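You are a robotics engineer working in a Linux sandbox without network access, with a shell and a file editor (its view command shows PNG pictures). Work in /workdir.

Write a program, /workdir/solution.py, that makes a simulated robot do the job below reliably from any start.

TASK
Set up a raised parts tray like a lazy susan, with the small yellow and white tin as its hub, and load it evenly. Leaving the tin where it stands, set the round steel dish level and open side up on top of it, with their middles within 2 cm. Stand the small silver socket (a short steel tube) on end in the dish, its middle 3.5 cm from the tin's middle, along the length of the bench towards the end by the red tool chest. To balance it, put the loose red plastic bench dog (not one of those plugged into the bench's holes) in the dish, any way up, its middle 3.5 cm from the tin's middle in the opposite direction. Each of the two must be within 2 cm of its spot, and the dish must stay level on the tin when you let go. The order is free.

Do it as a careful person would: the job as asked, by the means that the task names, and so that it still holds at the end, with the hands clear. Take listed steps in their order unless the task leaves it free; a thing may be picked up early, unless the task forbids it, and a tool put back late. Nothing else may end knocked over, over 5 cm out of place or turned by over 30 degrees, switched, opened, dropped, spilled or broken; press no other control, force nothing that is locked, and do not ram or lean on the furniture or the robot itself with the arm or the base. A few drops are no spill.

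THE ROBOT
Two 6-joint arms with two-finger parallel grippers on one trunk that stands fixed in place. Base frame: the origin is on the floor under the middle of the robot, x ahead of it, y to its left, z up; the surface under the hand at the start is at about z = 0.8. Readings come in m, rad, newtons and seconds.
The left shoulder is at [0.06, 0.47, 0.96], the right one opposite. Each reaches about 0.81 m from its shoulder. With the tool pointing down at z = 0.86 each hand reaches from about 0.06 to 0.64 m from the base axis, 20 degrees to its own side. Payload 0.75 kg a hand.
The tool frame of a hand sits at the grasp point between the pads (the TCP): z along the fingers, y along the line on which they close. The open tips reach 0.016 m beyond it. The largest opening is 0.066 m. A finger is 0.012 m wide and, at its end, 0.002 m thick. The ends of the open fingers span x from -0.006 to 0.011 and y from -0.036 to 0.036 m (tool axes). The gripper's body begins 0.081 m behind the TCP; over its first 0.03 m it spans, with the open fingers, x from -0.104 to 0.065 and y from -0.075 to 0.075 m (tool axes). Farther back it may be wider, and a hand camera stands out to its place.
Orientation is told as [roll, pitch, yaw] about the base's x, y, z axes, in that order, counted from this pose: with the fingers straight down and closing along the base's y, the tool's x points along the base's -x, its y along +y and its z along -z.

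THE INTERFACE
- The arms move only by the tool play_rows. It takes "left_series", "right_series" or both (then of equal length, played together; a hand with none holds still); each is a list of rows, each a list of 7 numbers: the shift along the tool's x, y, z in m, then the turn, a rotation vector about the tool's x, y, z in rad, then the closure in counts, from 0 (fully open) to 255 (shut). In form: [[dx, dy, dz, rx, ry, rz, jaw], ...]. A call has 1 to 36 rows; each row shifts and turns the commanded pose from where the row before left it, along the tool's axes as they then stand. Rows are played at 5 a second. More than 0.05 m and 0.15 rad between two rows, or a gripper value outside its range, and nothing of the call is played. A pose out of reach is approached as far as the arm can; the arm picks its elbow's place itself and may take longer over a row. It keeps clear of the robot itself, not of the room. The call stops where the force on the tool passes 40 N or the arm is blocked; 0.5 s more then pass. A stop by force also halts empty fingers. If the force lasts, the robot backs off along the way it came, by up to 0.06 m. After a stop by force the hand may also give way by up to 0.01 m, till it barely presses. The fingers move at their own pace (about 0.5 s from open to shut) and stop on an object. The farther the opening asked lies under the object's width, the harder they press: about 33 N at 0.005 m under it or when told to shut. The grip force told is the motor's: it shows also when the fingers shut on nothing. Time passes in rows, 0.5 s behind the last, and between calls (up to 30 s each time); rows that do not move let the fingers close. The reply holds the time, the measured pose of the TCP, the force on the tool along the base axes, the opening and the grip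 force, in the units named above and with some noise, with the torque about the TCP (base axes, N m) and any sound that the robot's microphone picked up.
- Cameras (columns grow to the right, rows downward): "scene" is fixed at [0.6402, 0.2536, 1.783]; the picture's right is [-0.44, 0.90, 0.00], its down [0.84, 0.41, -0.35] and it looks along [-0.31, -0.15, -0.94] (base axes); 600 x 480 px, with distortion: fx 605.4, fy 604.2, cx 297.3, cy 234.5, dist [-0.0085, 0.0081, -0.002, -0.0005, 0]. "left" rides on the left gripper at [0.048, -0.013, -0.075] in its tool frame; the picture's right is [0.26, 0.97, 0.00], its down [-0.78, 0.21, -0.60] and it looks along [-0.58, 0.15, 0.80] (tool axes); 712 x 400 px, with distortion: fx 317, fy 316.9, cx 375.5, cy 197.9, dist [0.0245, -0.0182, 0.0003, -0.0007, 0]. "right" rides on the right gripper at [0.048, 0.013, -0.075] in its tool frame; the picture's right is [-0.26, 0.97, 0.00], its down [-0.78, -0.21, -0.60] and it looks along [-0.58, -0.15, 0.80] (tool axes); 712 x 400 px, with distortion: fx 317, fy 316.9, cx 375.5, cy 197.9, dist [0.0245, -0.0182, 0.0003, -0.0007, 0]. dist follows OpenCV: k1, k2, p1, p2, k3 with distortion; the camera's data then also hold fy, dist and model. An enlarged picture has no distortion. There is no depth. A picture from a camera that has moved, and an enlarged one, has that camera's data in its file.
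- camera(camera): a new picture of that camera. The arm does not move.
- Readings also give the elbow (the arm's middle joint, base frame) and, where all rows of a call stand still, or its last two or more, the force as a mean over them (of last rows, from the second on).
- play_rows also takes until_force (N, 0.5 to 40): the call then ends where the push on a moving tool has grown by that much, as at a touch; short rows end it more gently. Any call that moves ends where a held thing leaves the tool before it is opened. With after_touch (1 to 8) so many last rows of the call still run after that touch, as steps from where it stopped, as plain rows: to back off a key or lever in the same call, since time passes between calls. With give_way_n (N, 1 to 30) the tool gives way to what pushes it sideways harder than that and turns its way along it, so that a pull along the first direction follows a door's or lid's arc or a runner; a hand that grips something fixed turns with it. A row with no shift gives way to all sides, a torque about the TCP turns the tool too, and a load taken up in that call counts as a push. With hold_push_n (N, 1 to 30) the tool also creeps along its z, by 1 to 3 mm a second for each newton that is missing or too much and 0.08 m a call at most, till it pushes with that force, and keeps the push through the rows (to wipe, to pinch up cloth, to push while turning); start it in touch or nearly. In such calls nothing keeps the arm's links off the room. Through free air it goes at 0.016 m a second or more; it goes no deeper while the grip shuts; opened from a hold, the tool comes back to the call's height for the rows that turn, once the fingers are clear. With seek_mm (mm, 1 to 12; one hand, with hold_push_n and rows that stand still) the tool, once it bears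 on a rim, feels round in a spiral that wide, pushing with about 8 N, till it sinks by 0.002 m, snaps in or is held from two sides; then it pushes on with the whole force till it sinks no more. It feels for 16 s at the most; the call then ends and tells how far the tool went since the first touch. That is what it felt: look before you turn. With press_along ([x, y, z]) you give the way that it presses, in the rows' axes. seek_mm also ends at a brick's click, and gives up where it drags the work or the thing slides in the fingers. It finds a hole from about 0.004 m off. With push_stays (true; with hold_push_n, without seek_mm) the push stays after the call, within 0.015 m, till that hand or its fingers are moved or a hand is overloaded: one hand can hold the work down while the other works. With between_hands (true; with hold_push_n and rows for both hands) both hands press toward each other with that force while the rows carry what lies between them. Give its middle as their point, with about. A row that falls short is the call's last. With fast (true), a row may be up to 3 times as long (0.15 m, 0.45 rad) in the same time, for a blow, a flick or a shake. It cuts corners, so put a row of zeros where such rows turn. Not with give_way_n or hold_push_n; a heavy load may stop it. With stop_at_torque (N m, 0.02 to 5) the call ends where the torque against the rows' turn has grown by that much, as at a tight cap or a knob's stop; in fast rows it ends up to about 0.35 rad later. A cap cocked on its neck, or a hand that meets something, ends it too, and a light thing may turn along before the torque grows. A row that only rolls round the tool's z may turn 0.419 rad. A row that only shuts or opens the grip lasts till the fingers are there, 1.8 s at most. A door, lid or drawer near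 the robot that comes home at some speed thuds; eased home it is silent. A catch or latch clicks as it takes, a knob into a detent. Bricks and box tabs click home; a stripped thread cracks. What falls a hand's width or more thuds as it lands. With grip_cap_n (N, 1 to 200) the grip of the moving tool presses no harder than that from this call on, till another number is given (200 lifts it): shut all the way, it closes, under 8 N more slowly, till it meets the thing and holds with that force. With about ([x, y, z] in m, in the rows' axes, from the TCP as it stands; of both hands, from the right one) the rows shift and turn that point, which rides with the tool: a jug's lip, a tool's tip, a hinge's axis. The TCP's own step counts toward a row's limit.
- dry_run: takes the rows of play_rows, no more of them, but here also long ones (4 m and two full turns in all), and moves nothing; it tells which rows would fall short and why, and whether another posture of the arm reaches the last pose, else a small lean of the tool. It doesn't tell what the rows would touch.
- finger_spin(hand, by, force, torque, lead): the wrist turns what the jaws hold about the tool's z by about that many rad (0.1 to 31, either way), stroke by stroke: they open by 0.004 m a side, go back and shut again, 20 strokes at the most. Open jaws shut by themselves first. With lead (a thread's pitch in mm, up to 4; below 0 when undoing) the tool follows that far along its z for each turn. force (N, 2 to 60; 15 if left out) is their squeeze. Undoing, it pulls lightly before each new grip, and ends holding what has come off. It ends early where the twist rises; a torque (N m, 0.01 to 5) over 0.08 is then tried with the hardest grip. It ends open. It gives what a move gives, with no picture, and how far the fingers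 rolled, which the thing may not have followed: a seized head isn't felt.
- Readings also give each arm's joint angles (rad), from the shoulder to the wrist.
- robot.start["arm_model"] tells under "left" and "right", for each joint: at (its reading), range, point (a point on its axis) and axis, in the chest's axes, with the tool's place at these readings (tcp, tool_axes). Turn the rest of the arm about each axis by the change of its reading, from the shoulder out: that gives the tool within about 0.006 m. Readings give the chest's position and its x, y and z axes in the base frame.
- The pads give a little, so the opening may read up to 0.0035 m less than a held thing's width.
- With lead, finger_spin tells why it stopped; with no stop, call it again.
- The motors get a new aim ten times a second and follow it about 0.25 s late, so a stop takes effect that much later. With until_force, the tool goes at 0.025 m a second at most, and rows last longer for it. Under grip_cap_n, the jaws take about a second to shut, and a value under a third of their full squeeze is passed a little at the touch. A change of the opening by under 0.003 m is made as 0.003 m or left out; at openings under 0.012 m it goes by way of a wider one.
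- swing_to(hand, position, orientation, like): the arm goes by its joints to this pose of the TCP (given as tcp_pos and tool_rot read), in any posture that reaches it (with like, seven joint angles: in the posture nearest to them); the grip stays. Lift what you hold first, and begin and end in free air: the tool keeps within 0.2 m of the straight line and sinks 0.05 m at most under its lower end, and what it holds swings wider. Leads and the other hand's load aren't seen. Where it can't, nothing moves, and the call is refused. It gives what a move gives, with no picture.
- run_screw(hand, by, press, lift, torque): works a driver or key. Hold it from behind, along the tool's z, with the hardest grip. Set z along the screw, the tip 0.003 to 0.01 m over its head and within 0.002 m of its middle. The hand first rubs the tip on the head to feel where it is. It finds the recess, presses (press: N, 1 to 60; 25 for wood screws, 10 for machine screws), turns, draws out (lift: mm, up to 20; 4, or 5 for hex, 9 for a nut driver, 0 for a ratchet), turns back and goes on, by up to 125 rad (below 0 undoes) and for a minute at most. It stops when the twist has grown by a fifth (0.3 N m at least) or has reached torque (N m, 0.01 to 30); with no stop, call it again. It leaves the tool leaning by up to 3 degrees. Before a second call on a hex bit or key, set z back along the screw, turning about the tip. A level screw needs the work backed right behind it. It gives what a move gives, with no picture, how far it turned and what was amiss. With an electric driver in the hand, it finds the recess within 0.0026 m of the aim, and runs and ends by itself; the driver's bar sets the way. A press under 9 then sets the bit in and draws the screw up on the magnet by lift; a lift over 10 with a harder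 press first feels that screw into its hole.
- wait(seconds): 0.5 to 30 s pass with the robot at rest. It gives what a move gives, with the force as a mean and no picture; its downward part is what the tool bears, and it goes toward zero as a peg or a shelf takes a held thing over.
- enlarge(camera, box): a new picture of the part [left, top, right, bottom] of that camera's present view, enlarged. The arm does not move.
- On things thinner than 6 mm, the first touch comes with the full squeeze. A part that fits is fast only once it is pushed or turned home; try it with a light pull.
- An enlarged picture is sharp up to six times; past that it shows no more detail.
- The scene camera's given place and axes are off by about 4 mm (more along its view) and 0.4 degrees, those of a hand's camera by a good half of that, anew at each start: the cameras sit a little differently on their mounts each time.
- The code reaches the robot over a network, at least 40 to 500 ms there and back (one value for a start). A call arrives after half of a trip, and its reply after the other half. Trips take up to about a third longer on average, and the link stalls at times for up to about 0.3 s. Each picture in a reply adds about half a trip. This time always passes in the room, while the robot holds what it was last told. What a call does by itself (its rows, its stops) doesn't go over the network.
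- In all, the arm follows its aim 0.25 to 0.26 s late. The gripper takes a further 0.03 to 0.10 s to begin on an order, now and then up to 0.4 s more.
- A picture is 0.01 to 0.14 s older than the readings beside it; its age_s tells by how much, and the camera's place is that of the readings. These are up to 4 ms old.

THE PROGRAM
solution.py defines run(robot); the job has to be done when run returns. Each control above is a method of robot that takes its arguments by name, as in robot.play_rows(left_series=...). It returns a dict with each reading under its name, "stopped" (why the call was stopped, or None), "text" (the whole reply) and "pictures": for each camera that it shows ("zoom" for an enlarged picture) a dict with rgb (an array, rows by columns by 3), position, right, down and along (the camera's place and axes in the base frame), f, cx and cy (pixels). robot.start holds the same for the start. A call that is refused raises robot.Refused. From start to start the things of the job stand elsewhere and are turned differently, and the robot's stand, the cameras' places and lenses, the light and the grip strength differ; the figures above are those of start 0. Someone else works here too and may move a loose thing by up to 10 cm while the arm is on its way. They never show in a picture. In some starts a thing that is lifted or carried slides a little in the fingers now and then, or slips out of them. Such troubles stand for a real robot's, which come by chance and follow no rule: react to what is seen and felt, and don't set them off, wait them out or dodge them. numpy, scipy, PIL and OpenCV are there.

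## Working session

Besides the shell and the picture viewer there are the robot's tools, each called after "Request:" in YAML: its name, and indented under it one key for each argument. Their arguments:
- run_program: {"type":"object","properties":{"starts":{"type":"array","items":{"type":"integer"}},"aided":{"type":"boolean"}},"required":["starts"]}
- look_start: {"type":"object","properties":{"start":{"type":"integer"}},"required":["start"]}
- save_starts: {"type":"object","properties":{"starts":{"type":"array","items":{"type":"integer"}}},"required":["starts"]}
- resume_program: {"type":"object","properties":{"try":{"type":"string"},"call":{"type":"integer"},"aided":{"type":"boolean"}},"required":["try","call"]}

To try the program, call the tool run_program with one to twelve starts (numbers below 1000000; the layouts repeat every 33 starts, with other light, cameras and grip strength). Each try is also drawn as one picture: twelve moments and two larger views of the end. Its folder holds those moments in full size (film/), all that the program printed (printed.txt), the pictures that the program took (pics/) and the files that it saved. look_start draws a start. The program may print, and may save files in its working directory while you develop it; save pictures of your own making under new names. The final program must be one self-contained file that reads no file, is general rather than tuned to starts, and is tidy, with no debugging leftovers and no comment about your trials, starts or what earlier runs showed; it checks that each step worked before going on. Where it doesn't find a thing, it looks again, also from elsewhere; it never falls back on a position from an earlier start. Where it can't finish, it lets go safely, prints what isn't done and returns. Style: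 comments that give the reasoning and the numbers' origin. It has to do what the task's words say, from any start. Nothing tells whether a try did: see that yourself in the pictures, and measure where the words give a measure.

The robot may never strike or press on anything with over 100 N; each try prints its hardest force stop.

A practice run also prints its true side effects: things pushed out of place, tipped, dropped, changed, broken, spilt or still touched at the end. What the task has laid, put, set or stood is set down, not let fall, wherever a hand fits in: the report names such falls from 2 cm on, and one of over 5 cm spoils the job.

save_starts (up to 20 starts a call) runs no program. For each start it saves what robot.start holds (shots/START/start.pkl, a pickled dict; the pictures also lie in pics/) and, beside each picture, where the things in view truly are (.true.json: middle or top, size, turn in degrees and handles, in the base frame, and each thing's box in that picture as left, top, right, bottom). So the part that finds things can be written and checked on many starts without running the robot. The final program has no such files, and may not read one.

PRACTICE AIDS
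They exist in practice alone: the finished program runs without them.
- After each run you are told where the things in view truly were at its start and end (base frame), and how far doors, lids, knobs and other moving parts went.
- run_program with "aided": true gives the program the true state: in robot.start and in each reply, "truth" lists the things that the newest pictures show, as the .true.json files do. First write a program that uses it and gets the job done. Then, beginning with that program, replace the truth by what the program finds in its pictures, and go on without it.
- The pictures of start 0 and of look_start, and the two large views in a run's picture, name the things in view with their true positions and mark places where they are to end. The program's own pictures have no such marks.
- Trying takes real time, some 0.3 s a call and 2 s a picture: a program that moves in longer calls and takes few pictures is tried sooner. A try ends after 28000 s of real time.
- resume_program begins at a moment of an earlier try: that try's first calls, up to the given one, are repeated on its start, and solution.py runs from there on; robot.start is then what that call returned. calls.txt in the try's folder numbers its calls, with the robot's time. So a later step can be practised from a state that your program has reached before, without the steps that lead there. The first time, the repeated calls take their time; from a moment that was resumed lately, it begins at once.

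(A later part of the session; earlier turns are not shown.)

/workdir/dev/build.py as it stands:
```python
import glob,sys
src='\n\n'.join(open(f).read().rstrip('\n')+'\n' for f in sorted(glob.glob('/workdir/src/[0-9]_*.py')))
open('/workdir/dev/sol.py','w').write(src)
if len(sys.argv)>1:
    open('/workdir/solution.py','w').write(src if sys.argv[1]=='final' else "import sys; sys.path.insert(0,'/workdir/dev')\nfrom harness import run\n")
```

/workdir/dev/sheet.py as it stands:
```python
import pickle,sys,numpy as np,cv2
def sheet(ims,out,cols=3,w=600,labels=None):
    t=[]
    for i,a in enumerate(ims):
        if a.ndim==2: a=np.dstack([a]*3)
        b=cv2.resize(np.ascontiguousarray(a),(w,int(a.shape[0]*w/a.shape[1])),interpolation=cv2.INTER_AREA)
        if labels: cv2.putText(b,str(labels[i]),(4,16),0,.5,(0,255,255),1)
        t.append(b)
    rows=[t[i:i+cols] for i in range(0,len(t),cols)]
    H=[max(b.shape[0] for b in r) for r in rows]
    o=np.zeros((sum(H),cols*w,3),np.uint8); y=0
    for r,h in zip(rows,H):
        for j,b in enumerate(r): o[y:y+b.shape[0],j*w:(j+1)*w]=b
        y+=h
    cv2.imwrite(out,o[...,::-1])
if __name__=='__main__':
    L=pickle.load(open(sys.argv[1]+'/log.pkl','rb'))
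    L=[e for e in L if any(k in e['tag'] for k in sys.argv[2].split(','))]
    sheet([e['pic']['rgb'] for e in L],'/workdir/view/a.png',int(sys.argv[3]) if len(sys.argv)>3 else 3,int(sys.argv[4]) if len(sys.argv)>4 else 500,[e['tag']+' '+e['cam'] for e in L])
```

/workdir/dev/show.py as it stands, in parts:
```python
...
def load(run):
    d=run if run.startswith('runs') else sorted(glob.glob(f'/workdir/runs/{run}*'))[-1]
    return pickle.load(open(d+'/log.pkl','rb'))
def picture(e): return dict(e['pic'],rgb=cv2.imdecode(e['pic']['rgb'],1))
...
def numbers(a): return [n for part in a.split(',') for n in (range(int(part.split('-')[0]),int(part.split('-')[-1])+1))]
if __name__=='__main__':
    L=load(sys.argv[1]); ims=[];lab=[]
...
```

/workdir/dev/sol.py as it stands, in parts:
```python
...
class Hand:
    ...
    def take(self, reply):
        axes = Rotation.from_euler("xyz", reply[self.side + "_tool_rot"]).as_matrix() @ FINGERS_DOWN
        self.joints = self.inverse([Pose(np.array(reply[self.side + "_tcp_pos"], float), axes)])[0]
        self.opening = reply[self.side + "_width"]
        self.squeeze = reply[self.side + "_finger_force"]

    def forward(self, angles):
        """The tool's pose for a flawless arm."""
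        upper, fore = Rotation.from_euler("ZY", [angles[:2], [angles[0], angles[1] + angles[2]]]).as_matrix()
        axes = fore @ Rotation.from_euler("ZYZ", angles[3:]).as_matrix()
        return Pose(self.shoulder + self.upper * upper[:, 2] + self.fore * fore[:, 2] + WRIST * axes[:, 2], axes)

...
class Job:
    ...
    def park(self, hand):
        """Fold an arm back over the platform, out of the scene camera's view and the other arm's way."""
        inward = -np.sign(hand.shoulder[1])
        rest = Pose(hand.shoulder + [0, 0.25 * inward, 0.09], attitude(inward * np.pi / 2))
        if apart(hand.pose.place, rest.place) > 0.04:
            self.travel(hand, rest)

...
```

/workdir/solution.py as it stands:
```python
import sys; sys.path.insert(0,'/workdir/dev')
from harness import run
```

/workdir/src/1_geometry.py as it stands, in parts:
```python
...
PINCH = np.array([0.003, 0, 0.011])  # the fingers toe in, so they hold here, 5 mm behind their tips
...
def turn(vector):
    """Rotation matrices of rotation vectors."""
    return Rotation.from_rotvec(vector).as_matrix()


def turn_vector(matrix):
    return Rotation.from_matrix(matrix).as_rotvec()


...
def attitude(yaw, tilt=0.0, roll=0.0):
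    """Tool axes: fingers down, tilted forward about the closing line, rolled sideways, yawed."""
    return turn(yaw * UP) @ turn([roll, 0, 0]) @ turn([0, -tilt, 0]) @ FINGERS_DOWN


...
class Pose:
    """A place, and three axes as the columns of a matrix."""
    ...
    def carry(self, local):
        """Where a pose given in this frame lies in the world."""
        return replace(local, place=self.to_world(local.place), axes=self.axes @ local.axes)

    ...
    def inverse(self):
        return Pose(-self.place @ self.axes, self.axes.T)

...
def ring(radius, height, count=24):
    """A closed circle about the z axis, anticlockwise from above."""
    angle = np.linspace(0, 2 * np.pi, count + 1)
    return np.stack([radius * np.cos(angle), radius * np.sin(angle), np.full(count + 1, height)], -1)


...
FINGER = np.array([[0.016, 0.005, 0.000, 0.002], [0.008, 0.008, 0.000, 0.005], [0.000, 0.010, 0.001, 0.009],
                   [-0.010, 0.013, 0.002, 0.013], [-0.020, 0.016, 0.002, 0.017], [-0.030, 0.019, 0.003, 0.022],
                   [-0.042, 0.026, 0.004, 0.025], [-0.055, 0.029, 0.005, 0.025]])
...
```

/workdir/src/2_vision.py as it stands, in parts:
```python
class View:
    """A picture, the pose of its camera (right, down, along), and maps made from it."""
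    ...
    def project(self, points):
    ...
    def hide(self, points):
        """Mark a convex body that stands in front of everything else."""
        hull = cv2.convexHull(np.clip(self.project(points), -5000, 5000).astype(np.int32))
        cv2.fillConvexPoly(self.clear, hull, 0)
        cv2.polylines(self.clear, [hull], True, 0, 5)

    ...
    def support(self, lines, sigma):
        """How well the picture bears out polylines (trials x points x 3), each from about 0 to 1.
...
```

View /workdir/view/a.png

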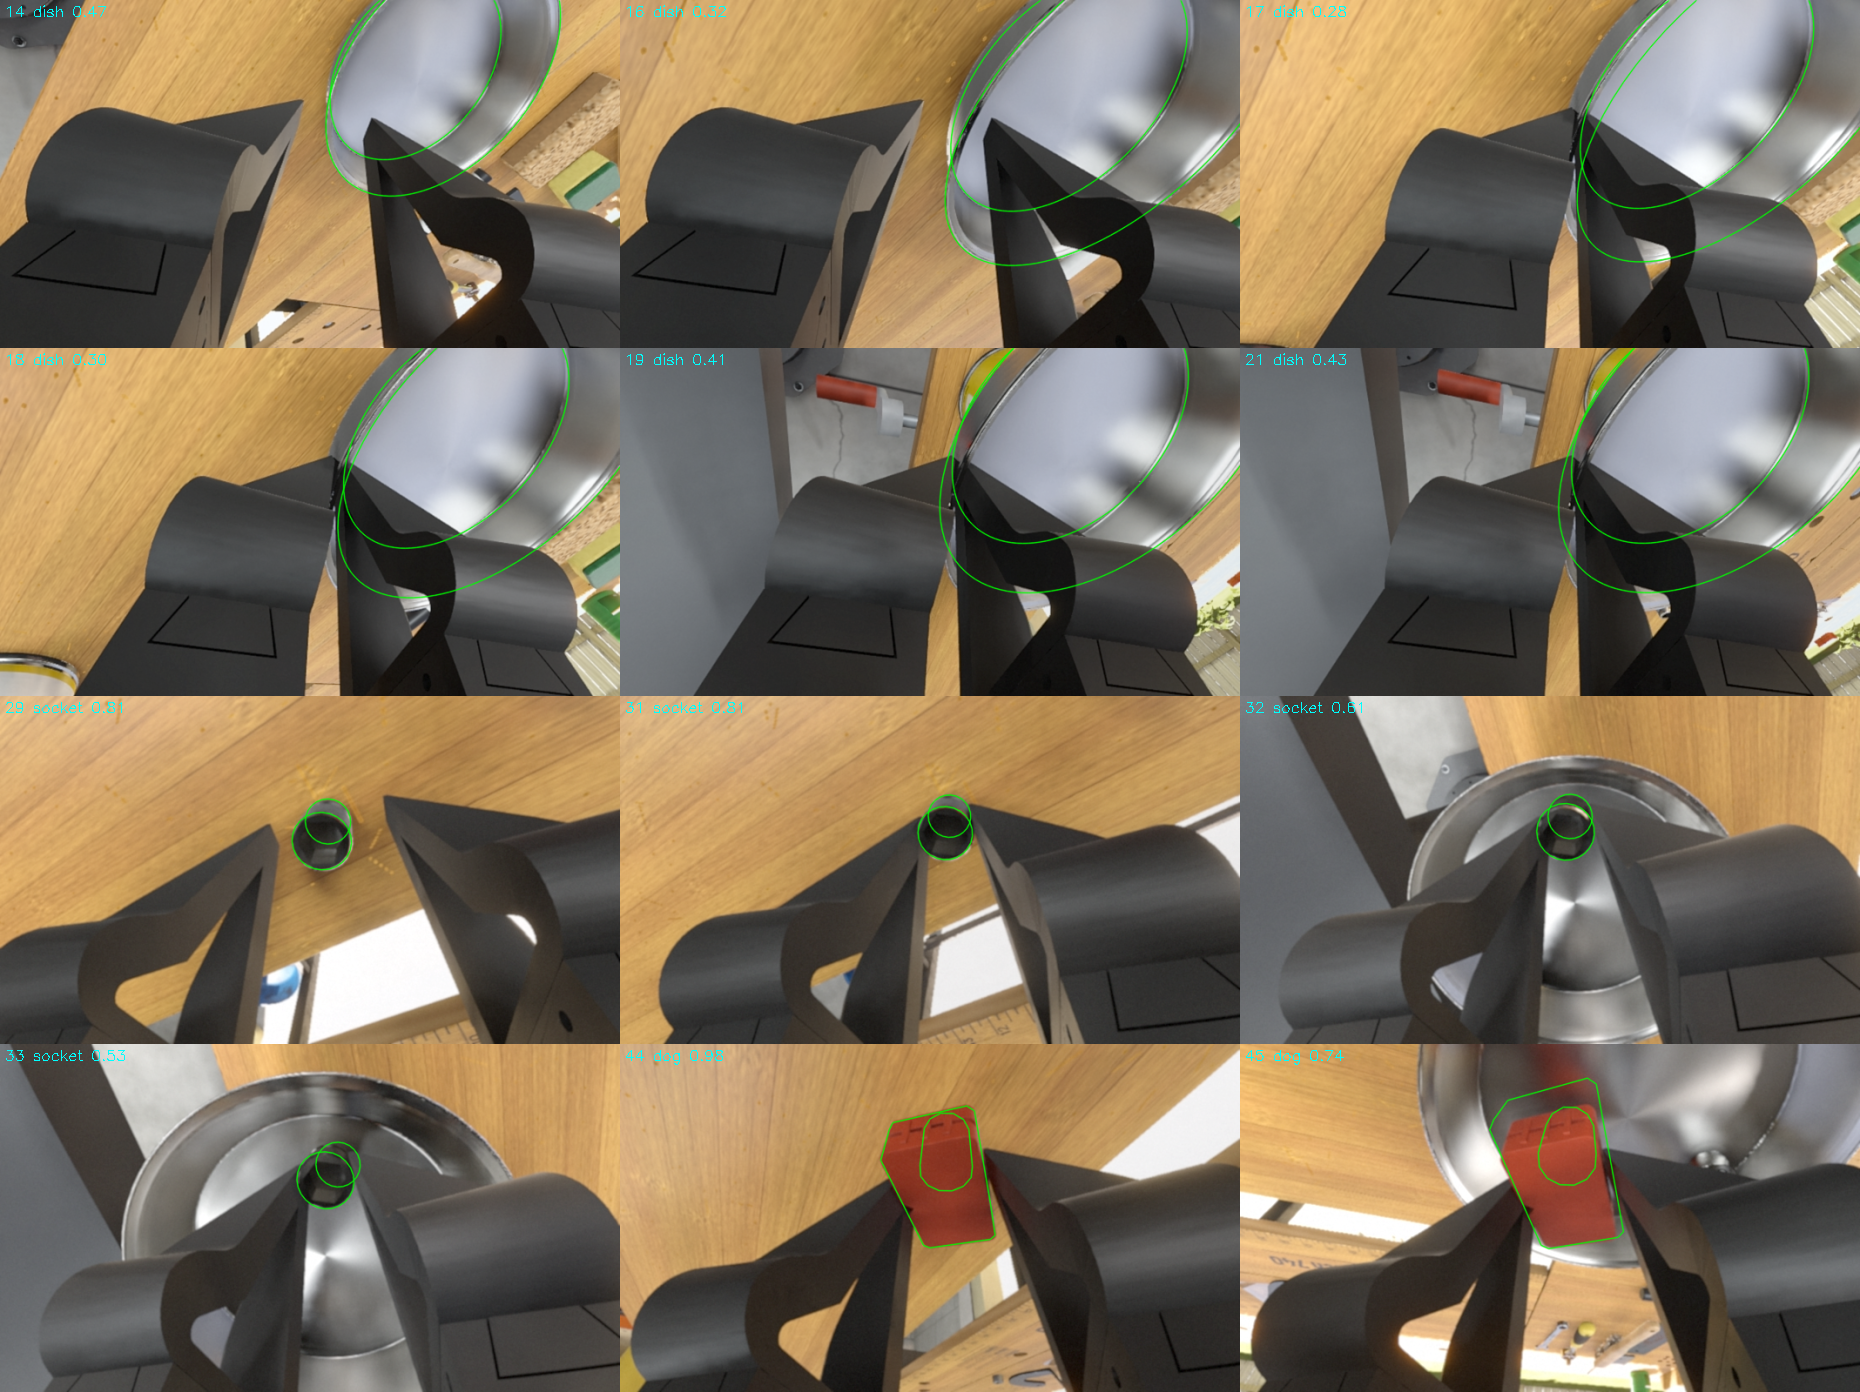

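```bash
cd /workdir && cat > dev/scenario.py <<'EOF'
def scenario(robot):
    job=Job(robot); data=[]
    for h in job.hands: job.park(h)
    for h in job.hands:
        sg=1 if h.side=='left' else -1
        for r,z,az,tilt,spin in((.3,.98,-.3,0,0),(.45,.98,-.7,.2,1.),(.55,.98,-.9,0,-1.),(.64,.98,-.6,.5,0)):
            az*=sg; P=Pose(h.shoulder*[1,1,0]+[r*np.cos(az),r*np.sin(az),z],attitude(az+spin*(tilt==0),tilt)@turn(UP*spin*(tilt!=0)))
            rep=robot.swing_to(hand=h.side,position=P.place.tolist(),orientation=Rotation.from_matrix(P.axes@FINGERS_DOWN).as_euler('xyz').tolist()); h.take(rep)
            q0=h.inverse([P])[0]; aim=P; seq=[('swing',q0,h.joints,np.array(rep[h.side+'_joint angles']),rep['time'],rep[h.side+'_wrist_force'])]
            D=np.array([1,1,-1,1,1,1.])
            for tag,a in[('big',.05),('big',-.07),('big',.05),('small',.053),('small',.056),('small',.059),('small',.065),('wait',0),('same',.065),('big',-.07),('small',-.073),('small',-.076),('small',-.082),('wait',0),('big',0)]:
                if tag=='wait': rep=robot.wait(seconds=3)
                else:
                    q=q0+a*D; g=h.forward(q); sh,tw=g.place-aim.place,turn_vector(aim.axes.T@g.axes); n=1 if tag!='big' else 5
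                    rep=robot.play_rows(**{h.side+'_series':[[*map(float,sh@aim.axes@turn(tw*k/n)/n),*map(float,tw/n),0] for k in range(n)]}); aim=g
                h.take(rep); seq.append((tag,q,h.joints,np.array(rep[h.side+'_joint angles']),rep['time'],rep[h.side+'_wrist_force']))
            data.append((h.side,r,seq))
        job.park(h)
    pickle.dump(data,open('id.pkl','wb'))
EOF
cat > dev/idn.py <<'EOF'
import pickle,sys,numpy as np
np.set_printoptions(precision=0,suppress=True,linewidth=200)
D=np.array([1,1,-1,1,1,1.])
for run in sys.argv[2:]:
    for k,(side,r,seq) in enumerate(pickle.load(open(run+'/id.pkl','rb'))):
        if str(k) in sys.argv[1]:
            prev=seq[0][2]
            for tag,q,j,ja,t,F in seq: print(f'   {tag:5s}',' '.join(f'{v:5.1f}' for v in (q-j)*1e3),'  moved',' '.join(f'{v:6.1f}' for v in (j-prev)*1e3),np.array(F)); prev=j
        a,b=(seq[3][1]-seq[3][2])*1e3,(seq[10][1]-seq[10][2])*1e3
        print(run[-8:],side,r,'mid',(a+b)/2,'half',(a-b)/2*D,'q',seq[0][1].round(2).tolist())
EOF
```

```text
(no output)
```

Request:
run_program:
  starts: [2,5,8,11]
  aided: true

```text
start 2: the program ran to its end; ended at 205 s after 132 calls; force stops 1, the hardest at 40 N; side effects: none; picture: runs/008_start2/film.png
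truly, at the start (base frame, m): steel parts dish middle [0.434, 0.326, 0.821], turned -11.0 degrees; small wax polish tin middle [0.335, 0.044, 0.836], turned -90.0 degrees; thirteen millimetre socket middle [0.491, -0.207, 0.814], turned 2.0 degrees; bench dog middle [0.453, -0.124, 0.82], turned -46.0 degrees; left vice crank middle [0.353, -0.001, 0.739], turned to 0.0 degrees (shut -144.0, open 4680.0); marker cap middle [0.605, 0.215, 0.81], turned 5.0 degrees; marker pen middle [0.6, 0.266, 0.809], turned 5.0 degrees; vice jaw middle [0.676, -0.317, 0.789], slid to 0.0 (shut -0.002, open 0.065)
truly, at the end (base frame, m): steel parts dish middle [0.434, 0.326, 0.821], turned -11.0 degrees; small wax polish tin middle [0.335, 0.044, 0.836], turned -90.0 degrees; thirteen millimetre socket middle [0.491, -0.207, 0.814], turned 2.0 degrees; bench dog middle [0.453, -0.124, 0.82], turned -46.0 degrees
truly, parts that move: left vice crank turns from -144 (shut) to 4680 (open) degrees: 0 at the start, 0 to 0 on the way, 0 at the end; vice jaw slides from -2 (shut) to 65 (open) mm: 0 at the start, 0 to 0 on the way, 0 at the end; right vice crank turns from -144 (shut) to 4680 (open) degrees: 0 at the start, 0 to 0 on the way, 0 at the end
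sim 205s real 163s cpu 1s pics 0

start 5: the program ran to its end; ended at 211 s after 132 calls; force stops 0; side effects: none; picture: runs/008_start5/film.png
truly, at the start (base frame, m): steel parts dish middle [0.443, 0.061, 0.821], turned -129.0 degrees; small wax polish tin middle [0.354, -0.108, 0.836], turned -90.0 degrees; thirteen millimetre socket middle [0.515, -0.279, 0.814], turned 73.0 degrees; bench dog middle [0.336, -0.379, 0.82], turned -77.0 degrees; left vice crank middle [0.353, 0.049, 0.739], turned to 0.0 degrees (shut -144.0, open 4680.0); right vice crank middle [0.353, -0.582, 0.739], turned to 0.0 degrees (shut -144.0, open 4680.0); vice jaw middle [0.676, -0.267, 0.789], slid to 0.0 (shut -0.002, open 0.065)
truly, at the end (base frame, m): steel parts dish middle [0.443, 0.061, 0.821], turned -129.0 degrees; small wax polish tin middle [0.354, -0.108, 0.836], turned -90.0 degrees; thirteen millimetre socket middle [0.515, -0.279, 0.814], turned 73.0 degrees; bench dog middle [0.336, -0.379, 0.82], turned -77.0 degrees
truly, parts that move: left vice crank turns from -144 (shut) to 4680 (open) degrees: 0 at the start, 0 to 0 on the way, 0 at the end; right vice crank turns from -144 (shut) to 4680 (open) degrees: 0 at the start, 0 to 0 on the way, 0 at the end; vice jaw slides from -2 (shut) to 65 (open) mm: 0 at the start, 0 to 0 on the way, 0 at the end
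sim 211s real 168s cpu 1s pics 0

start 8: the program ran to its end; ended at 208 s after 132 calls; force stops 0; side effects: none; picture: runs/008_start8/film.png
truly, at the start (base frame, m): steel parts dish middle [0.46, 0.098, 0.821], turned 14.0 degrees; small wax polish tin middle [0.405, -0.046, 0.836], turned -90.0 degrees; thirteen millimetre socket middle [0.486, -0.226, 0.814], turned 4.0 degrees; bench dog middle [0.355, -0.269, 0.82], turned 168.0 degrees; left vice crank middle [0.353, 0.049, 0.739], turned to 0.0 degrees (shut -144.0, open 4680.0); vice jaw middle [0.676, -0.267, 0.789], slid to 0.0 (shut -0.002, open 0.065)
truly, at the end (base frame, m): steel parts dish middle [0.46, 0.098, 0.821], turned 14.0 degrees; small wax polish tin middle [0.405, -0.046, 0.836], turned -90.0 degrees; thirteen millimetre socket middle [0.486, -0.226, 0.814], turned 4.0 degrees; bench dog middle [0.355, -0.269, 0.82], turned 168.0 degrees
truly, parts that move: left vice crank turns from -144 (shut) to 4680 (open) degrees: 0 at the start, 0 to 0 on the way, 0 at the end; vice jaw slides from -2 (shut) to 65 (open) mm: 0 at the start, 0 to 0 on the way, 0 at the end; right vice crank turns from -144 (shut) to 4680 (open) degrees: 0 at the start, 0 to 0 on the way, 0 at the end
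sim 208s real 166s cpu 1s pics 0

start 11: the program ran to its end; ended at 223 s after 132 calls; force stops 0; side effects: none; picture: runs/008_start11/film.png
truly, at the start (base frame, m): steel parts dish middle [0.472, 0.164, 0.821], turned -2.0 degrees; small wax polish tin middle [0.329, -0.002, 0.836], turned -90.0 degrees; thirteen millimetre socket middle [0.52, -0.194, 0.814], turned -66.0 degrees; bench dog middle [0.41, -0.163, 0.82], turned -115.0 degrees; left vice crank middle [0.353, -0.051, 0.739], turned to 0.0 degrees (shut -144.0, open 4680.0); marker cap middle [0.605, 0.165, 0.81], turned 5.0 degrees; vice jaw middle [0.676, -0.367, 0.789], slid to 0.0 (shut -0.002, open 0.065); marker pen middle [0.6, 0.216, 0.809], turned 5.0 degrees
truly, at the end (base frame, m): steel parts dish middle [0.472, 0.164, 0.821], turned -2.0 degrees; small wax polish tin middle [0.329, -0.002, 0.836], turned -90.0 degrees; thirteen millimetre socket middle [0.52, -0.194, 0.814], turned -66.0 degrees; bench dog middle [0.41, -0.163, 0.82], turned -115.0 degrees
truly, parts that move: left vice crank turns from -144 (shut) to 4680 (open) degrees: 0 at the start, 0 to 0 on the way, 0 at the end; vice jaw slides from -2 (shut) to 65 (open) mm: 0 at the start, 0 to 0 on the way, 0 at the end; right vice crank turns from -144 (shut) to 4680 (open) degrees: 0 at the start, 0 to 0 on the way, 0 at the end
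sim 223s real 176s cpu 1s pics 0
```

```bash
cd /workdir && python dev/idn.py 16 runs/008_start2; python dev/idn.py x runs/008_start5 runs/008_start8 runs/008_start11
```

```text
8_start2 left 0.3 mid [ -1.  -9. -11.   1.   2.  -1.] half [ 4. 12.  7.  2.  3.  4.] q [-0.3, 0.04, 1.82, -0.0, 1.28, -0.0]
   swing  -3.8   1.4 -19.9  -0.5   0.8   1.9   moved    0.0    0.0    0.0    0.0    0.0    0.0 [-10.   9.  -2.]
   big     6.0  -3.4 -11.7  -1.4   2.0  11.4   moved   40.2   54.9  -58.2   50.9   48.8   40.5 [-12.   8.  -5.]
   big    -7.0 -37.6   5.0  -0.2  -8.7  -7.6   moved -107.0  -85.9  103.3 -121.2 -109.3 -101.0 [ 12. -10.   3.]
   big     3.8   2.1 -22.7   3.7   4.4   5.9   moved  109.3   80.3  -92.3  116.1  106.9  106.5 [-13.   8.  -4.]
   small   2.0  -0.4 -18.4   5.6   4.8   4.2   moved    4.8    5.5   -7.4    1.1    2.6    4.7 [-13.   8.  -4.]
   small   3.8  -1.3 -17.6  -1.8   5.7   6.4   moved    1.2    3.8   -3.7   10.4    2.1    0.8 [-13.   9.  -4.]
   small   3.0  -1.3 -14.9   3.1   3.5   6.9   moved    3.8    3.0   -5.7   -1.9    5.2    2.6 [-13.   8.  -4.]
   small   3.5  -1.7 -14.4   3.6   1.9   8.1   moved    5.5    6.5   -6.5    5.5    7.6    4.7 [-13.   9.  -4.]
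   wait    2.7  -2.2 -13.2   4.8   2.9   9.1   moved    0.8    0.5   -1.2   -1.2   -1.0   -1.0 [-9.  6. -2.]
   same    2.4  -2.7 -12.4   4.9   2.7   8.8   moved    0.3    0.5   -0.8   -0.0    0.2    0.3 [-9.  6. -2.]
   big    -2.1 -37.6   1.2  -5.3  -9.7  -1.6   moved -130.4 -100.1  121.4 -124.8 -122.6 -124.5 [ 12. -10.   2.]
   small  -3.9 -35.1  -2.1   0.8  -5.3  -4.2   moved   -1.3   -5.5    6.2   -9.1   -7.4   -0.5 [ 11. -10.   2.]
   small  -4.2 -37.9  -0.4  -2.4  -7.1  -6.6   moved   -2.6   -0.2    1.3    0.1   -1.1   -0.6 [ 12. -11.   2.]
   small  -3.5 -36.5  -2.5  -2.0  -2.8  -2.6   moved   -6.8   -7.4    8.2   -6.4  -10.4  -10.0 [ 12. -11.   1.]
   wait   -2.4 -33.9  -5.6  -1.0  -0.8   0.2   moved   -1.1   -2.5    3.0   -1.0   -1.9   -2.8 [10. -8. -1.]
   big     1.9  -3.6 -11.9   7.8   0.4   0.4   moved   77.7   51.6  -75.7   73.2   80.8   81.8 [-12.   9.  -4.]
8_start2 left 0.45 mid [  1. -18. -11.  -1.  -3.   2.] half [ 3. 20. 12.  5.  7.  4.] q [-0.7, 0.4, 1.4, 0.0, 1.15, 1.0]
8_start2 left 0.55 mid [  2. -27.  -7.  -2.  -2.   4.] half [ 1. 29. 20.  5. 13.  4.] q [-0.9, 0.98, 0.42, -0.0, 1.74, 1.0]
8_start2 left 0.64 mid [ -0. -30.  -3.   1.  -5.  -3.] half [ 3. 19.  3.  2.  2.  5.] q [-0.6, 0.93, 0.61, 0.0, 1.11, -0.0]
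8_start2 right 0.3 mid [ -2. -13.  -8.   3.   1.  -1.] half [ 5. 17. 11.  2.  5.  6.] q [0.3, 0.04, 1.82, 0.0, 1.28, 0.0]
8_start2 right 0.45 mid [ -2. -20.  -9.   2.   1.  -0.] half [ 2. 21. 16.  5.  9.  2.] q [0.7, 0.39, 1.4, 0.0, 1.15, 1.0]
   swing   3.0  -4.3 -17.8  -1.7   4.4  -0.2   moved    0.0    0.0    0.0    0.0    0.0    0.0 [-22. -28.  -9.]
   big     2.8 -13.8  -0.5   2.8  -5.2  -0.6   moved   50.2   59.6  -67.3   45.5   59.6   50.4 [ -8. -12.  -1.]
   big   -78.1 -105.6  57.0 -70.2 -77.1 -75.4   moved  -39.1  -28.2   62.5  -47.1  -48.1  -45.1 [-22. -27.  -9.]
   big   -79.3 -184.8 224.9 -97.6 -144.8 -99.9   moved  121.2  199.2 -287.9  147.4  187.7  144.5 [-12. -20.  -4.]
   small -78.1 -190.6 217.7 -97.7 -139.2 -101.4   moved    1.9    8.8    4.2    3.1   -2.6    4.4 [ -8. -13.  -3.]
   small -78.8 -200.4 256.0 -98.7 -160.1 -107.4   moved    3.7   12.8  -41.3    4.0   23.9    9.1 [-10. -17.  -2.]
   small -79.6 -210.9 280.2 -99.2 -170.9 -111.3   moved    3.8   13.4  -27.2    3.5   13.8    6.9 [ -6. -12.   1.]
   small -77.1 -203.0 263.4 -102.0 -161.6 -107.9   moved    3.5   -1.9   10.8    8.8   -3.3    2.7 [3. 2. 3.]
   wait  -77.4 -207.5 250.8 -104.6 -155.1 -108.8   moved    0.3    4.6   12.6    2.6   -6.5    0.9 [7. 9. 2.]
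   same  -77.9 -216.4 267.9 -104.4 -165.1 -110.5   moved    0.4    8.8  -17.1   -0.2   10.0    1.7 [4. 6. 1.]
   big   -80.4 -158.4  81.2 -78.3 -86.6 -78.4   moved -132.4 -192.9  321.7 -161.1 -213.5 -167.1 [23. 32.  5.]
   small -82.1 -152.6  67.7 -77.7 -77.6 -76.8   moved   -1.4   -8.8   16.5   -3.6  -12.0   -4.7 [19. 25.  3.]
   small -80.9 -155.3  71.9 -80.4 -82.1 -75.6   moved   -4.1   -0.2   -1.2   -0.4    1.5   -4.2 [ 6.  7. -5.]
   small -83.7 -158.6  81.4 -73.7 -91.1 -77.0   moved   -3.2   -2.7   -3.4  -12.7    3.0   -4.5 [23. 30.  4.]
   wait  -82.4 -156.8  80.6 -73.5 -92.1 -75.7   moved   -1.3   -1.8    0.7   -0.1    1.1   -1.3 [20. 25.  4.]
   big   -76.3 -133.5 119.8 -83.8 -99.8 -83.9   moved   76.0   58.6 -121.2   92.3   89.7   90.2 [-19. -30.  -7.]
8_start2 right 0.55 mid [ -80. -172.  153.  -88. -116.  -89.] half [  1. -13. -72. -10. -29. -11.] q [0.9, 0.98, 0.42, 0.0, 1.74, 1.0]
8_start2 right 0.64 mid [  1. -29.  -9.  -3.  -2.   5.] half [ 2. 25. 13.  4.  6.  4.] q [0.6, 0.93, 0.61, -0.0, 1.11, 0.0]
8_start5 left 0.3 mid [ -1. -13.  -6.   1.  -1.  -0.] half [ 3. 17. 10.  4.  8.  4.] q [-0.3, 0.04, 1.82, 0.0, 1.28, -0.0]
8_start5 left 0.45 mid [  0. -20.  -7.  -3.  -2.   1.] half [ 4. 19. 11.  2.  8.  5.] q [-0.7, 0.4, 1.4, -0.0, 1.15, 1.0]
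8_start5 left 0.55 mid [ -1. -24. -15.  -2.   7.  -0.] half [ 3. 20.  2.  1.  0.  7.] q [-0.9, 0.98, 0.42, -0.0, 1.74, 1.0]
8_start5 left 0.64 mid [  1. -29.  -8.  -1.  -3.   0.] half [ 1. 29. 22.  7. 17. -3.] q [-0.6, 0.93, 0.61, -0.0, 1.11, -0.0]
8_start5 right 0.3 mid [  1. -14.  -6.   1.  -0.   2.] half [ 3. 13. 10.  2.  4.  4.] q [0.3, 0.04, 1.82, 0.0, 1.28, 0.0]
8_start5 right 0.45 mid [ -1. -21.  -6.   4.  -3.  -3.] half [ 3. 20. 11.  4.  7.  1.] q [0.7, 0.4, 1.4, 0.0, 1.15, 1.0]
8_start5 right 0.55 mid [ -0. -31.   0.   1.  -6.   0.] half [ 1. 22.  9.  4.  5.  2.] q [0.9, 0.98, 0.42, 0.0, 1.74, 1.0]
8_start5 right 0.64 mid [  1. -31.  -5.   1.  -4.   1.] half [ 2. 26. 17.  4. 12.  4.] q [0.6, 0.93, 0.61, -0.0, 1.11, 0.0]
8_start8 left 0.3 mid [ -2. -12.  -7.  -1.   3.  -2.] half [ 3. 12.  9.  3.  6.  4.] q [-0.3, 0.04, 1.82, 0.0, 1.28, -0.0]
8_start8 left 0.45 mid [ -2. -18. -10.   2.   1.  -1.] half [ 3. 19. 11.  5.  7.  0.] q [-0.7, 0.4, 1.4, 0.0, 1.15, 1.0]
8_start8 left 0.55 mid [ -3. -24. -14.   2.   3.  -0.] half [ 2. 25. 14.  4.  8.  4.] q [-0.9, 0.98, 0.42, -0.0, 1.74, 1.0]
8_start8 left 0.64 mid [  2. -26. -12.  -2.  -1.   4.] half [ 1. 20.  2.  4. -1.  1.] q [-0.6, 0.93, 0.61, 0.0, 1.11, -0.0]
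8_start8 right 0.3 mid [ -3. -13.  -6.   1.  -2.  -2.] half [ 4. 14.  8.  4.  7.  2.] q [0.3, 0.04, 1.82, -0.0, 1.28, 0.0]
8_start8 right 0.45 mid [ -2. -22.  -2.   1.  -5.  -1.] half [ 2. 23. 11.  4.  7. -0.] q [0.7, 0.39, 1.4, 0.0, 1.15, 1.0]
8_start8 right 0.55 mid [  1. -23. -19.   0.   8.   2.] half [ 4. 30. 20.  4. 10.  6.] q [0.9, 0.98, 0.42, 0.0, 1.74, 1.0]
8_start8 right 0.64 mid [  1. -28.  -9.  -2.  -5.   1.] half [ 3. 22.  8.  4.  6.  5.] q [0.6, 0.93, 0.61, -0.0, 1.11, 0.0]
_start11 left 0.3 mid [ -3. -12.  -9.   3.   4.  -3.] half [ 3. 14.  8.  4.  6.  4.] q [-0.3, 0.04, 1.82, -0.0, 1.28, -0.0]
_start11 left 0.45 mid [ -2. -22.  -5.   1.  -3.  -3.] half [ 4. 19.  9.  3.  7.  4.] q [-0.7, 0.4, 1.4, -0.0, 1.15, 1.0]
_start11 left 0.55 mid [ -1. -27.  -9.  -1.  -1.   2.] half [ 3. 28. 18.  1. 13.  5.] q [-0.9, 0.98, 0.42, -0.0, 1.74, 1.0]
_start11 left 0.64 mid [ -0. -28. -11.   0.  -1.  -1.] half [ 4. 21.  4. -3.  2.  9.] q [-0.6, 0.93, 0.61, 0.0, 1.11, -0.0]
_start11 right 0.3 mid [ -1. -15.  -5.   3.  -1.  -3.] half [ 2. 17. 11.  6.  8.  4.] q [0.3, 0.04, 1.82, 0.0, 1.28, 0.0]
_start11 right 0.45 mid [  1. -22.  -3.  -2.  -6.  -1.] half [ 3. 17.  8.  4.  5.  4.] q [0.7, 0.39, 1.4, 0.0, 1.15, 1.0]
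_start11 right 0.55 mid [  0. -26. -10.   1.   0.   2.] half [ 1. 19.  4.  6.  4.  4.] q [0.9, 0.98, 0.42, -0.0, 1.74, 1.0]
_start11 right 0.64 mid [  0. -28.  -9.   1.  -4.   2.] half [ 3. 24. 12.  3.  8.  6.] q [0.6, 0.93, 0.61, 0.0, 1.11, 0.0]
```

```bash
cd /workdir && cat > dev/idn2.py <<'EOF'
import pickle,sys,numpy as np
for k,(side,r,seq) in enumerate(pickle.load(open(sys.argv[2]+'/id.pkl','rb'))):
    if str(k) in sys.argv[1]:
        sg=np.array([-1 if side=='left' else 1,1,1,-1 if side=='left' else 1,1,-1 if side=='left' else 1])
        off=None
        for tag,q,j,ja,t,F in seq:
            a=ja[[0,1,3,4,5,6]]*sg+[0,.196,-.196,0,0,0]
            print(f'   {tag:5s} cmd-joint',' '.join(f'{v:5.1f}' for v in (q-a)*1e3),'  pose-joint',' '.join(f'{v:6.1f}' for v in (j-a)*1e3))
        print()
EOF
python dev/idn2.py 137 runs/008_start5
```

```text
   swing cmd-joint  -5.0   0.1 -17.9  -2.0  -2.6   2.0   pose-joint    0.2   -1.1    0.6   -2.0   -1.4   -0.4
   big   cmd-joint   1.0  -5.9  -7.9   3.0  -1.6  -2.0   pose-joint   -1.6   -1.1    1.3    0.2    1.3   -1.5
   big   cmd-joint  -2.0 -39.9   2.1  -5.0  -6.6  -7.0   pose-joint    0.2   -0.9    0.8    1.4   -1.0    0.1
   big   cmd-joint   4.0  -1.9 -16.9  -2.0   5.4   5.0   pose-joint   -0.2   -0.8    1.3   -1.3   -1.0   -1.6
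   small cmd-joint   1.0  -2.9 -14.9   2.0   3.4   1.0   pose-joint    0.9   -0.7   -1.2   -1.0    1.8    1.2
   small cmd-joint   2.0  -4.9  -8.9   2.0  -0.6   2.0   pose-joint   -1.1    0.5    0.6   -0.1    1.5   -1.3
   small cmd-joint   1.0  -1.9 -11.9   5.0   0.4   1.0   pose-joint   -0.3    0.5   -0.8   -0.6    0.7   -1.3
   small cmd-joint   2.0  -4.9 -10.9   2.0  -2.6   4.0   pose-joint    0.9   -1.6    2.5   -0.2   -3.1    2.1
   wait  cmd-joint   0.0  -6.9  -7.9  -0.0  -3.6   4.0   pose-joint   -1.1   -1.5    0.0   -1.0   -0.1   -1.0
   same  cmd-joint   0.0  -6.9  -7.9  -0.0  -3.6   4.0   pose-joint   -1.1   -1.0   -0.6   -1.0    0.2   -1.0
   big   cmd-joint  -4.0 -41.9   5.1  -5.0 -11.6  -4.0   pose-joint   -0.1   -2.1    1.4    0.3   -2.2    0.3
   small cmd-joint   0.0 -37.9   1.1  -8.0  -5.6  -5.0   pose-joint    0.8   -0.7    0.4   -0.7    0.1   -0.9
   small cmd-joint  -1.0 -38.9   2.1  -6.0  -5.6   1.0   pose-joint   -0.2   -0.2    1.9   -0.6   -0.7   -0.1
   small cmd-joint  -2.0 -41.9   5.1  -7.0  -7.6  -4.0   pose-joint   -1.1   -0.4    0.8   -1.1    0.2   -0.4
   wait  cmd-joint   0.0 -37.9   0.1  -7.0  -2.6  -4.0   pose-joint    0.2   -0.2    0.6   -1.6   -0.1   -1.2
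   big   cmd-joint   3.0  -2.9 -11.9   3.0   2.4  -2.0   pose-joint    0.4   -0.3    2.3   -0.4   -1.0   -0.6

   swing cmd-joint   2.0 -55.6   9.5  -2.0 -17.4  -5.0   pose-joint   -0.9   -0.6    2.0    0.5   -0.8   -2.4
   big   cmd-joint   2.0  -5.6 -14.5   6.0  -0.4  -1.0   pose-joint   -0.3   -0.0    2.0    1.7   -1.8   -3.2
   big   cmd-joint   0.0 -54.6   2.5  -9.0  -5.4  -0.0   pose-joint   -0.4   -2.3    3.3   -0.5   -1.9   -0.9
   big   cmd-joint   2.0  -0.6 -26.5   5.0  10.6  -2.0   pose-joint    0.1   -1.3    3.3   -0.8   -3.1    0.7
   small cmd-joint   5.0  -4.6 -20.5  -1.0   6.6   2.0   pose-joint    0.1   -3.4    6.0    0.2   -4.1   -1.9
   small cmd-joint   4.0  -5.6 -18.5  -2.0   5.6  -0.0   pose-joint    0.1   -3.5    5.7   -1.7   -2.5   -0.0
   small cmd-joint   2.0  -2.6 -21.5   1.0   8.6  -2.0   pose-joint    0.6   -3.6    7.1   -0.8   -4.2   -0.4
   small cmd-joint   1.0  -6.6 -11.5   6.0  -1.4  -3.0   pose-joint    0.7   -0.7    1.7   -1.8   -1.3   -0.4
   wait  cmd-joint   1.0  -8.6 -10.5   4.0  -1.4  -3.0   pose-joint    0.5   -2.0    2.9    0.6   -2.5   -2.4
   same  cmd-joint   1.0  -8.6 -10.5   4.0  -1.4  -3.0   pose-joint    0.5   -2.0    3.3    0.6   -2.8   -2.4
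   big   cmd-joint  -2.0 -57.6  14.5  -9.0 -19.4   2.0   pose-joint   -1.3    0.2    0.5   -0.3    0.2   -1.0
   small cmd-joint  -1.0 -52.6   0.5  -8.0  -4.4  -0.0   pose-joint    0.0   -0.1   -0.8    0.1    0.3   -0.7
   small cmd-joint  -2.0 -51.6  -3.5  -6.0  -0.4  -1.0   pose-joint   -0.7   -2.3    2.5    0.4   -1.9   -2.3
   small cmd-joint   0.0 -52.6   0.5  -7.0  -4.4   2.0   pose-joint    0.6   -1.1    2.7   -0.9   -2.0    0.8
   wait  cmd-joint   0.0 -50.6   0.5  -7.0  -4.4   2.0   pose-joint   -0.4   -2.4    5.6    1.0   -3.5   -0.8
   big   cmd-joint   2.0 -10.6  -2.5  -2.0  -8.4   3.0   pose-joint   -1.0   -0.2    1.2    0.1   -0.3   -1.5

   swing cmd-joint  -2.0 -50.3   6.9   2.0 -15.0  -3.0   pose-joint   -0.6   -2.5    4.4    0.9   -2.2   -0.4
   big   cmd-joint   2.0  -4.3 -20.1   3.0   4.0   3.0   pose-joint   -0.2   -1.8    2.7   -0.7   -1.8    1.5
   big   cmd-joint  -2.0 -59.3  10.9  -4.0 -13.0   0.0   pose-joint    1.0    0.1    0.5   -0.7    1.3    2.8
   big   cmd-joint   2.0  -7.3 -17.1   6.0   5.0   5.0   pose-joint   -0.5   -1.8    4.6    1.0   -3.4   -0.1
   small cmd-joint   2.0  -8.3 -13.1   6.0   1.0   1.0   pose-joint    0.1   -1.1    3.9    0.9   -4.2    1.8
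   small cmd-joint   2.0  -8.3 -14.1   7.0   3.0  -2.0   pose-joint    0.4   -0.6    0.8   -0.0   -0.0    0.6
   small cmd-joint   1.0  -9.3 -12.1   8.0   2.0  -2.0   pose-joint    0.0   -2.1    3.2    0.8   -3.3   -0.2
   small cmd-joint   2.0 -10.3 -11.1   2.0  -1.0   2.0   pose-joint   -0.3   -1.6    1.2   -0.5   -2.0    0.7
   wait  cmd-joint   2.0 -10.3  -9.1   2.0  -1.0   2.0   pose-joint    0.4   -1.7    2.2   -0.9   -2.0    1.5
   same  cmd-joint   2.0 -10.3  -7.1   2.0  -1.0   2.0   pose-joint    0.6   -1.3    3.5   -1.0   -1.7    1.7
   big   cmd-joint  -1.0 -57.3  13.9  -4.0 -17.0  -2.0   pose-joint    0.3   -0.7    1.7   -0.5   -0.9    1.1
   small cmd-joint  -2.0 -55.3   8.9  -1.0 -11.0  -1.0   pose-joint   -0.2   -0.0    1.0    0.1   -0.1    1.0
   small cmd-joint  -1.0 -55.3   7.9   1.0 -11.0  -3.0   pose-joint    1.3   -2.1    4.2   -0.1   -4.0    1.4
   small cmd-joint  -2.0 -57.3  11.9  -2.0 -17.0  -2.0   pose-joint    0.3   -1.3    0.6    0.3   -1.4    1.7
   wait  cmd-joint  -2.0 -54.3  10.9  -2.0 -17.0  -2.0   pose-joint   -0.4   -0.1    0.8    0.7   -0.9    0.8
   big   cmd-joint   1.0  -5.3 -16.1   5.0   1.0   5.0   pose-joint   -0.1    0.0    0.4   -1.4   -0.8    1.5
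```

```bash
cd /workdir && rm dev/scenario.py && cat > dev/t_mask.py <<'EOF'
from show import *
L=load('007_start2'); ims=[]
for n in (12,14,18,29,31,44):
    e=[e for e in L if e['kind']=='pic' and e['n']==n][0]; k=[k for k in L if k['kind']=='look' and k['n']==n][0]
    v=View(picture(e)); v.pose=Pose(*k['mount']); im=np.uint8(255*(v.rgb/255)**.55)
    for f in(1,-1):
        for part,col in zip(finger_hulls(k['opening'],f),((0,255,0),(255,0,255),(0,255,255))):
            cv2.polylines(im,[cv2.convexHull(np.clip(v.project(part),-5000,5000).astype(np.int32))],True,col,1,16)
    ims.append(im)
sheet(ims,'/workdir/view/a.png',2,712)
EOF
cat >> src/1_geometry.py <<'EOF'


def finger_hulls(opening, side):
    """Convex bodies that cover a finger in its hand's pictures: the blade, its round boss, the carriage."""
    boss = [[0.014 + 0.011 * np.cos(a), y, -0.036 + 0.011 * np.sin(a)] for a in np.arange(8) * np.pi / 4 for y in (0.003, 0.027)]
    carriage = [[x, y, z] for x in (-0.025, 0.022) for y in (0.005, 0.027) for z in (-0.04, -0.06)]
    blade = [[PINCH[0] + x * half, face, z] for z, half, *faces in FINGER[:6] for x in (-1, 1) for face in faces]
    return [(np.array(part) + [0, opening / 2, 0]) * [1, side, 1] for part in (blade, boss, carriage)]
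EOF
python dev/build.py && cd dev && python t_mask.py
```

```text
(no output)
```

View /workdir/view/a.png

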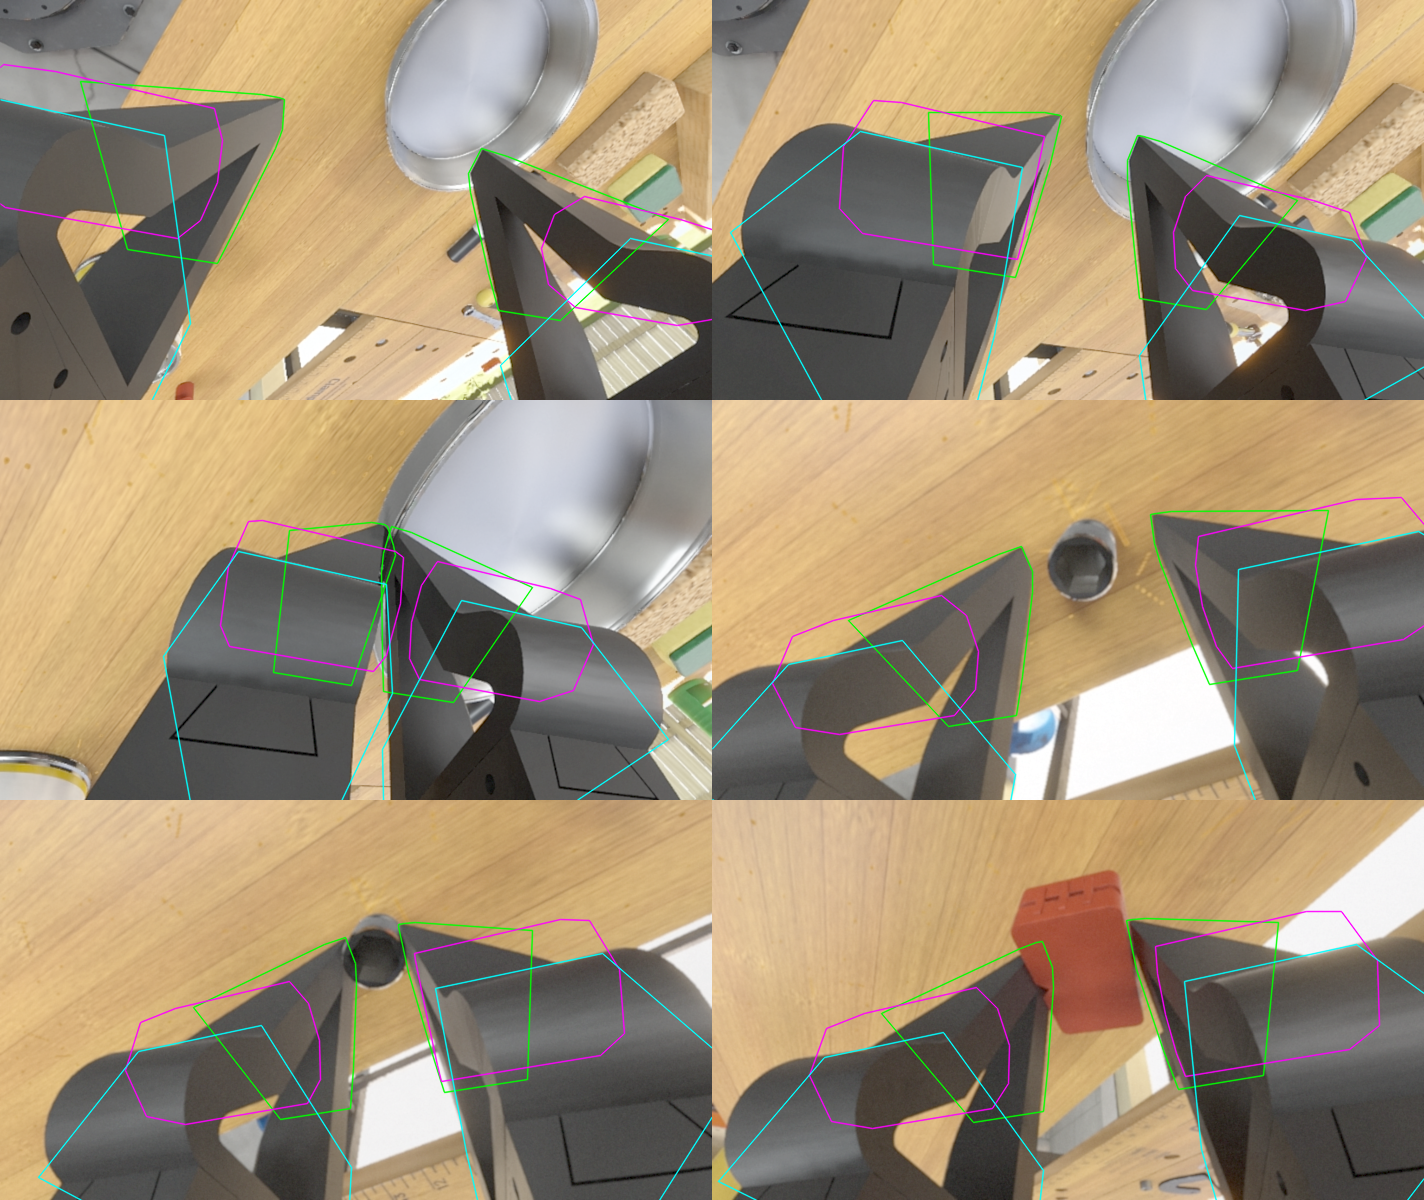

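```bash
cd /workdir && python - <<'EOF'
p='src/1_geometry.py'; s=open(p).read()
s=s[:s.index('def finger_hulls')]+'''def finger_hulls(opening, side):
    """Two convex bodies that cover a finger in its own hand's pictures: its blade and its holder."""
    blade = [[PINCH[0] + x * half, inner, z] for z, half, inner, _ in FINGER for x in (-1, 1)] + [[0.0165, 0.031, -0.035]]
    holder = [[x, y, z] for x in (-0.03, 0.022) for y in (0.008, 0.036) for z in (-0.04, -0.06)]
    return [(np.array(part) + [0, opening / 2, 0]) * [1, side, 1] for part in (blade, holder)]
'''
open(p,'w').write(s)
EOF
python dev/build.py && cd dev && cat >> show.py <<'EOF'
def view_of(L,n):
    e=[e for e in L if e['kind']=='pic' and e['n']==n][0]; v=View(picture(e))
    k=[k for k in L if k['kind']=='look' and k['n']==n]
    if k:
        k=k[0]; v.pose=Pose(*k['mount'])
        for f in(1,-1):
            for part in finger_hulls(k['opening'],f): v.hide(part)
        v.pose=Pose(*k['pose']).carry(Pose(*k['mount']))
    return v,e,k
EOF
python - <<'EOF'
s=open('show.py').read(); a=s.index("if __name__"); b=s.index('def view_of')
open('show.py','w').write(s[:a]+s[b:]+s[a:b])
EOF
cat > t_prof.py <<'EOF'
from show import *
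L=load('007_start2'); c=np.array([.4157,.3229,.8]); rs=np.arange(.05,.082,.0002); zs=np.arange(.048,-.004,-.0002); ims=[]
tot=0
for n in (7,12,14,15,16):
    v,_,_=view_of(L,n)
    lines=np.array([ring(r,z,240) for z in zs for r in rs])+c
    m=np.concatenate([v.support(lines[i:i+3000],1)[0] for i in range(0,len(lines),3000)]).reshape(len(zs),len(rs)); tot=tot+m/5
    ims.append(m)
out=[]
for m in ims+[tot]:
    im=cv2.cvtColor(cv2.resize(np.uint8(np.clip(m/m.max(),0,1)**2*255),None,fx=3,fy=3,interpolation=cv2.INTER_NEAREST),cv2.COLOR_GRAY2RGB)
    for r in(55,60,65,70,75,80): x=int((r/1e3-rs[0])/.0002*3); cv2.line(im,(x,0),(x,8),(255,255,0),1); cv2.putText(im,str(r),(x-8,22),0,.45,(255,255,0))
    for z in range(0,46,5): y=int((zs[0]-z/1e3)/.0002*3); cv2.line(im,(0,y),(8,y),(255,255,0),1); cv2.putText(im,str(z),(10,y+4),0,.45,(255,255,0))
    out.append(im)
sheet([out[i] for i in (0,1,4,5)],'/workdir/view/a.png',4,400)
from scipy.ndimage import maximum_filter
for i,j in zip(*np.nonzero((tot==maximum_filter(tot,7))&(tot>.3))): print(round(rs[j]*1e3,1),round(zs[i]*1e3,1),round(tot[i,j],2))
v,_,_=view_of(L,16); cv2.imwrite('/workdir/view/b.png',cv2.resize(np.uint8(v.rgb[:260,350:,::-1]*(.5+.5*v.clear[:260,350:,None])),None,fx=3,fy=3,interpolation=cv2.INTER_CUBIC))
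EOF
python t_prof.py
```

```text
72.2 44.0 0.38
75.6 41.6 0.55
71.4 39.2 0.38
71.6 37.6 0.36
74.0 36.4 0.31
72.2 35.6 0.32
62.2 16.8 0.32
62.8 14.4 0.36
65.6 12.8 0.36
65.4 11.6 0.36
63.8 9.0 0.39
```

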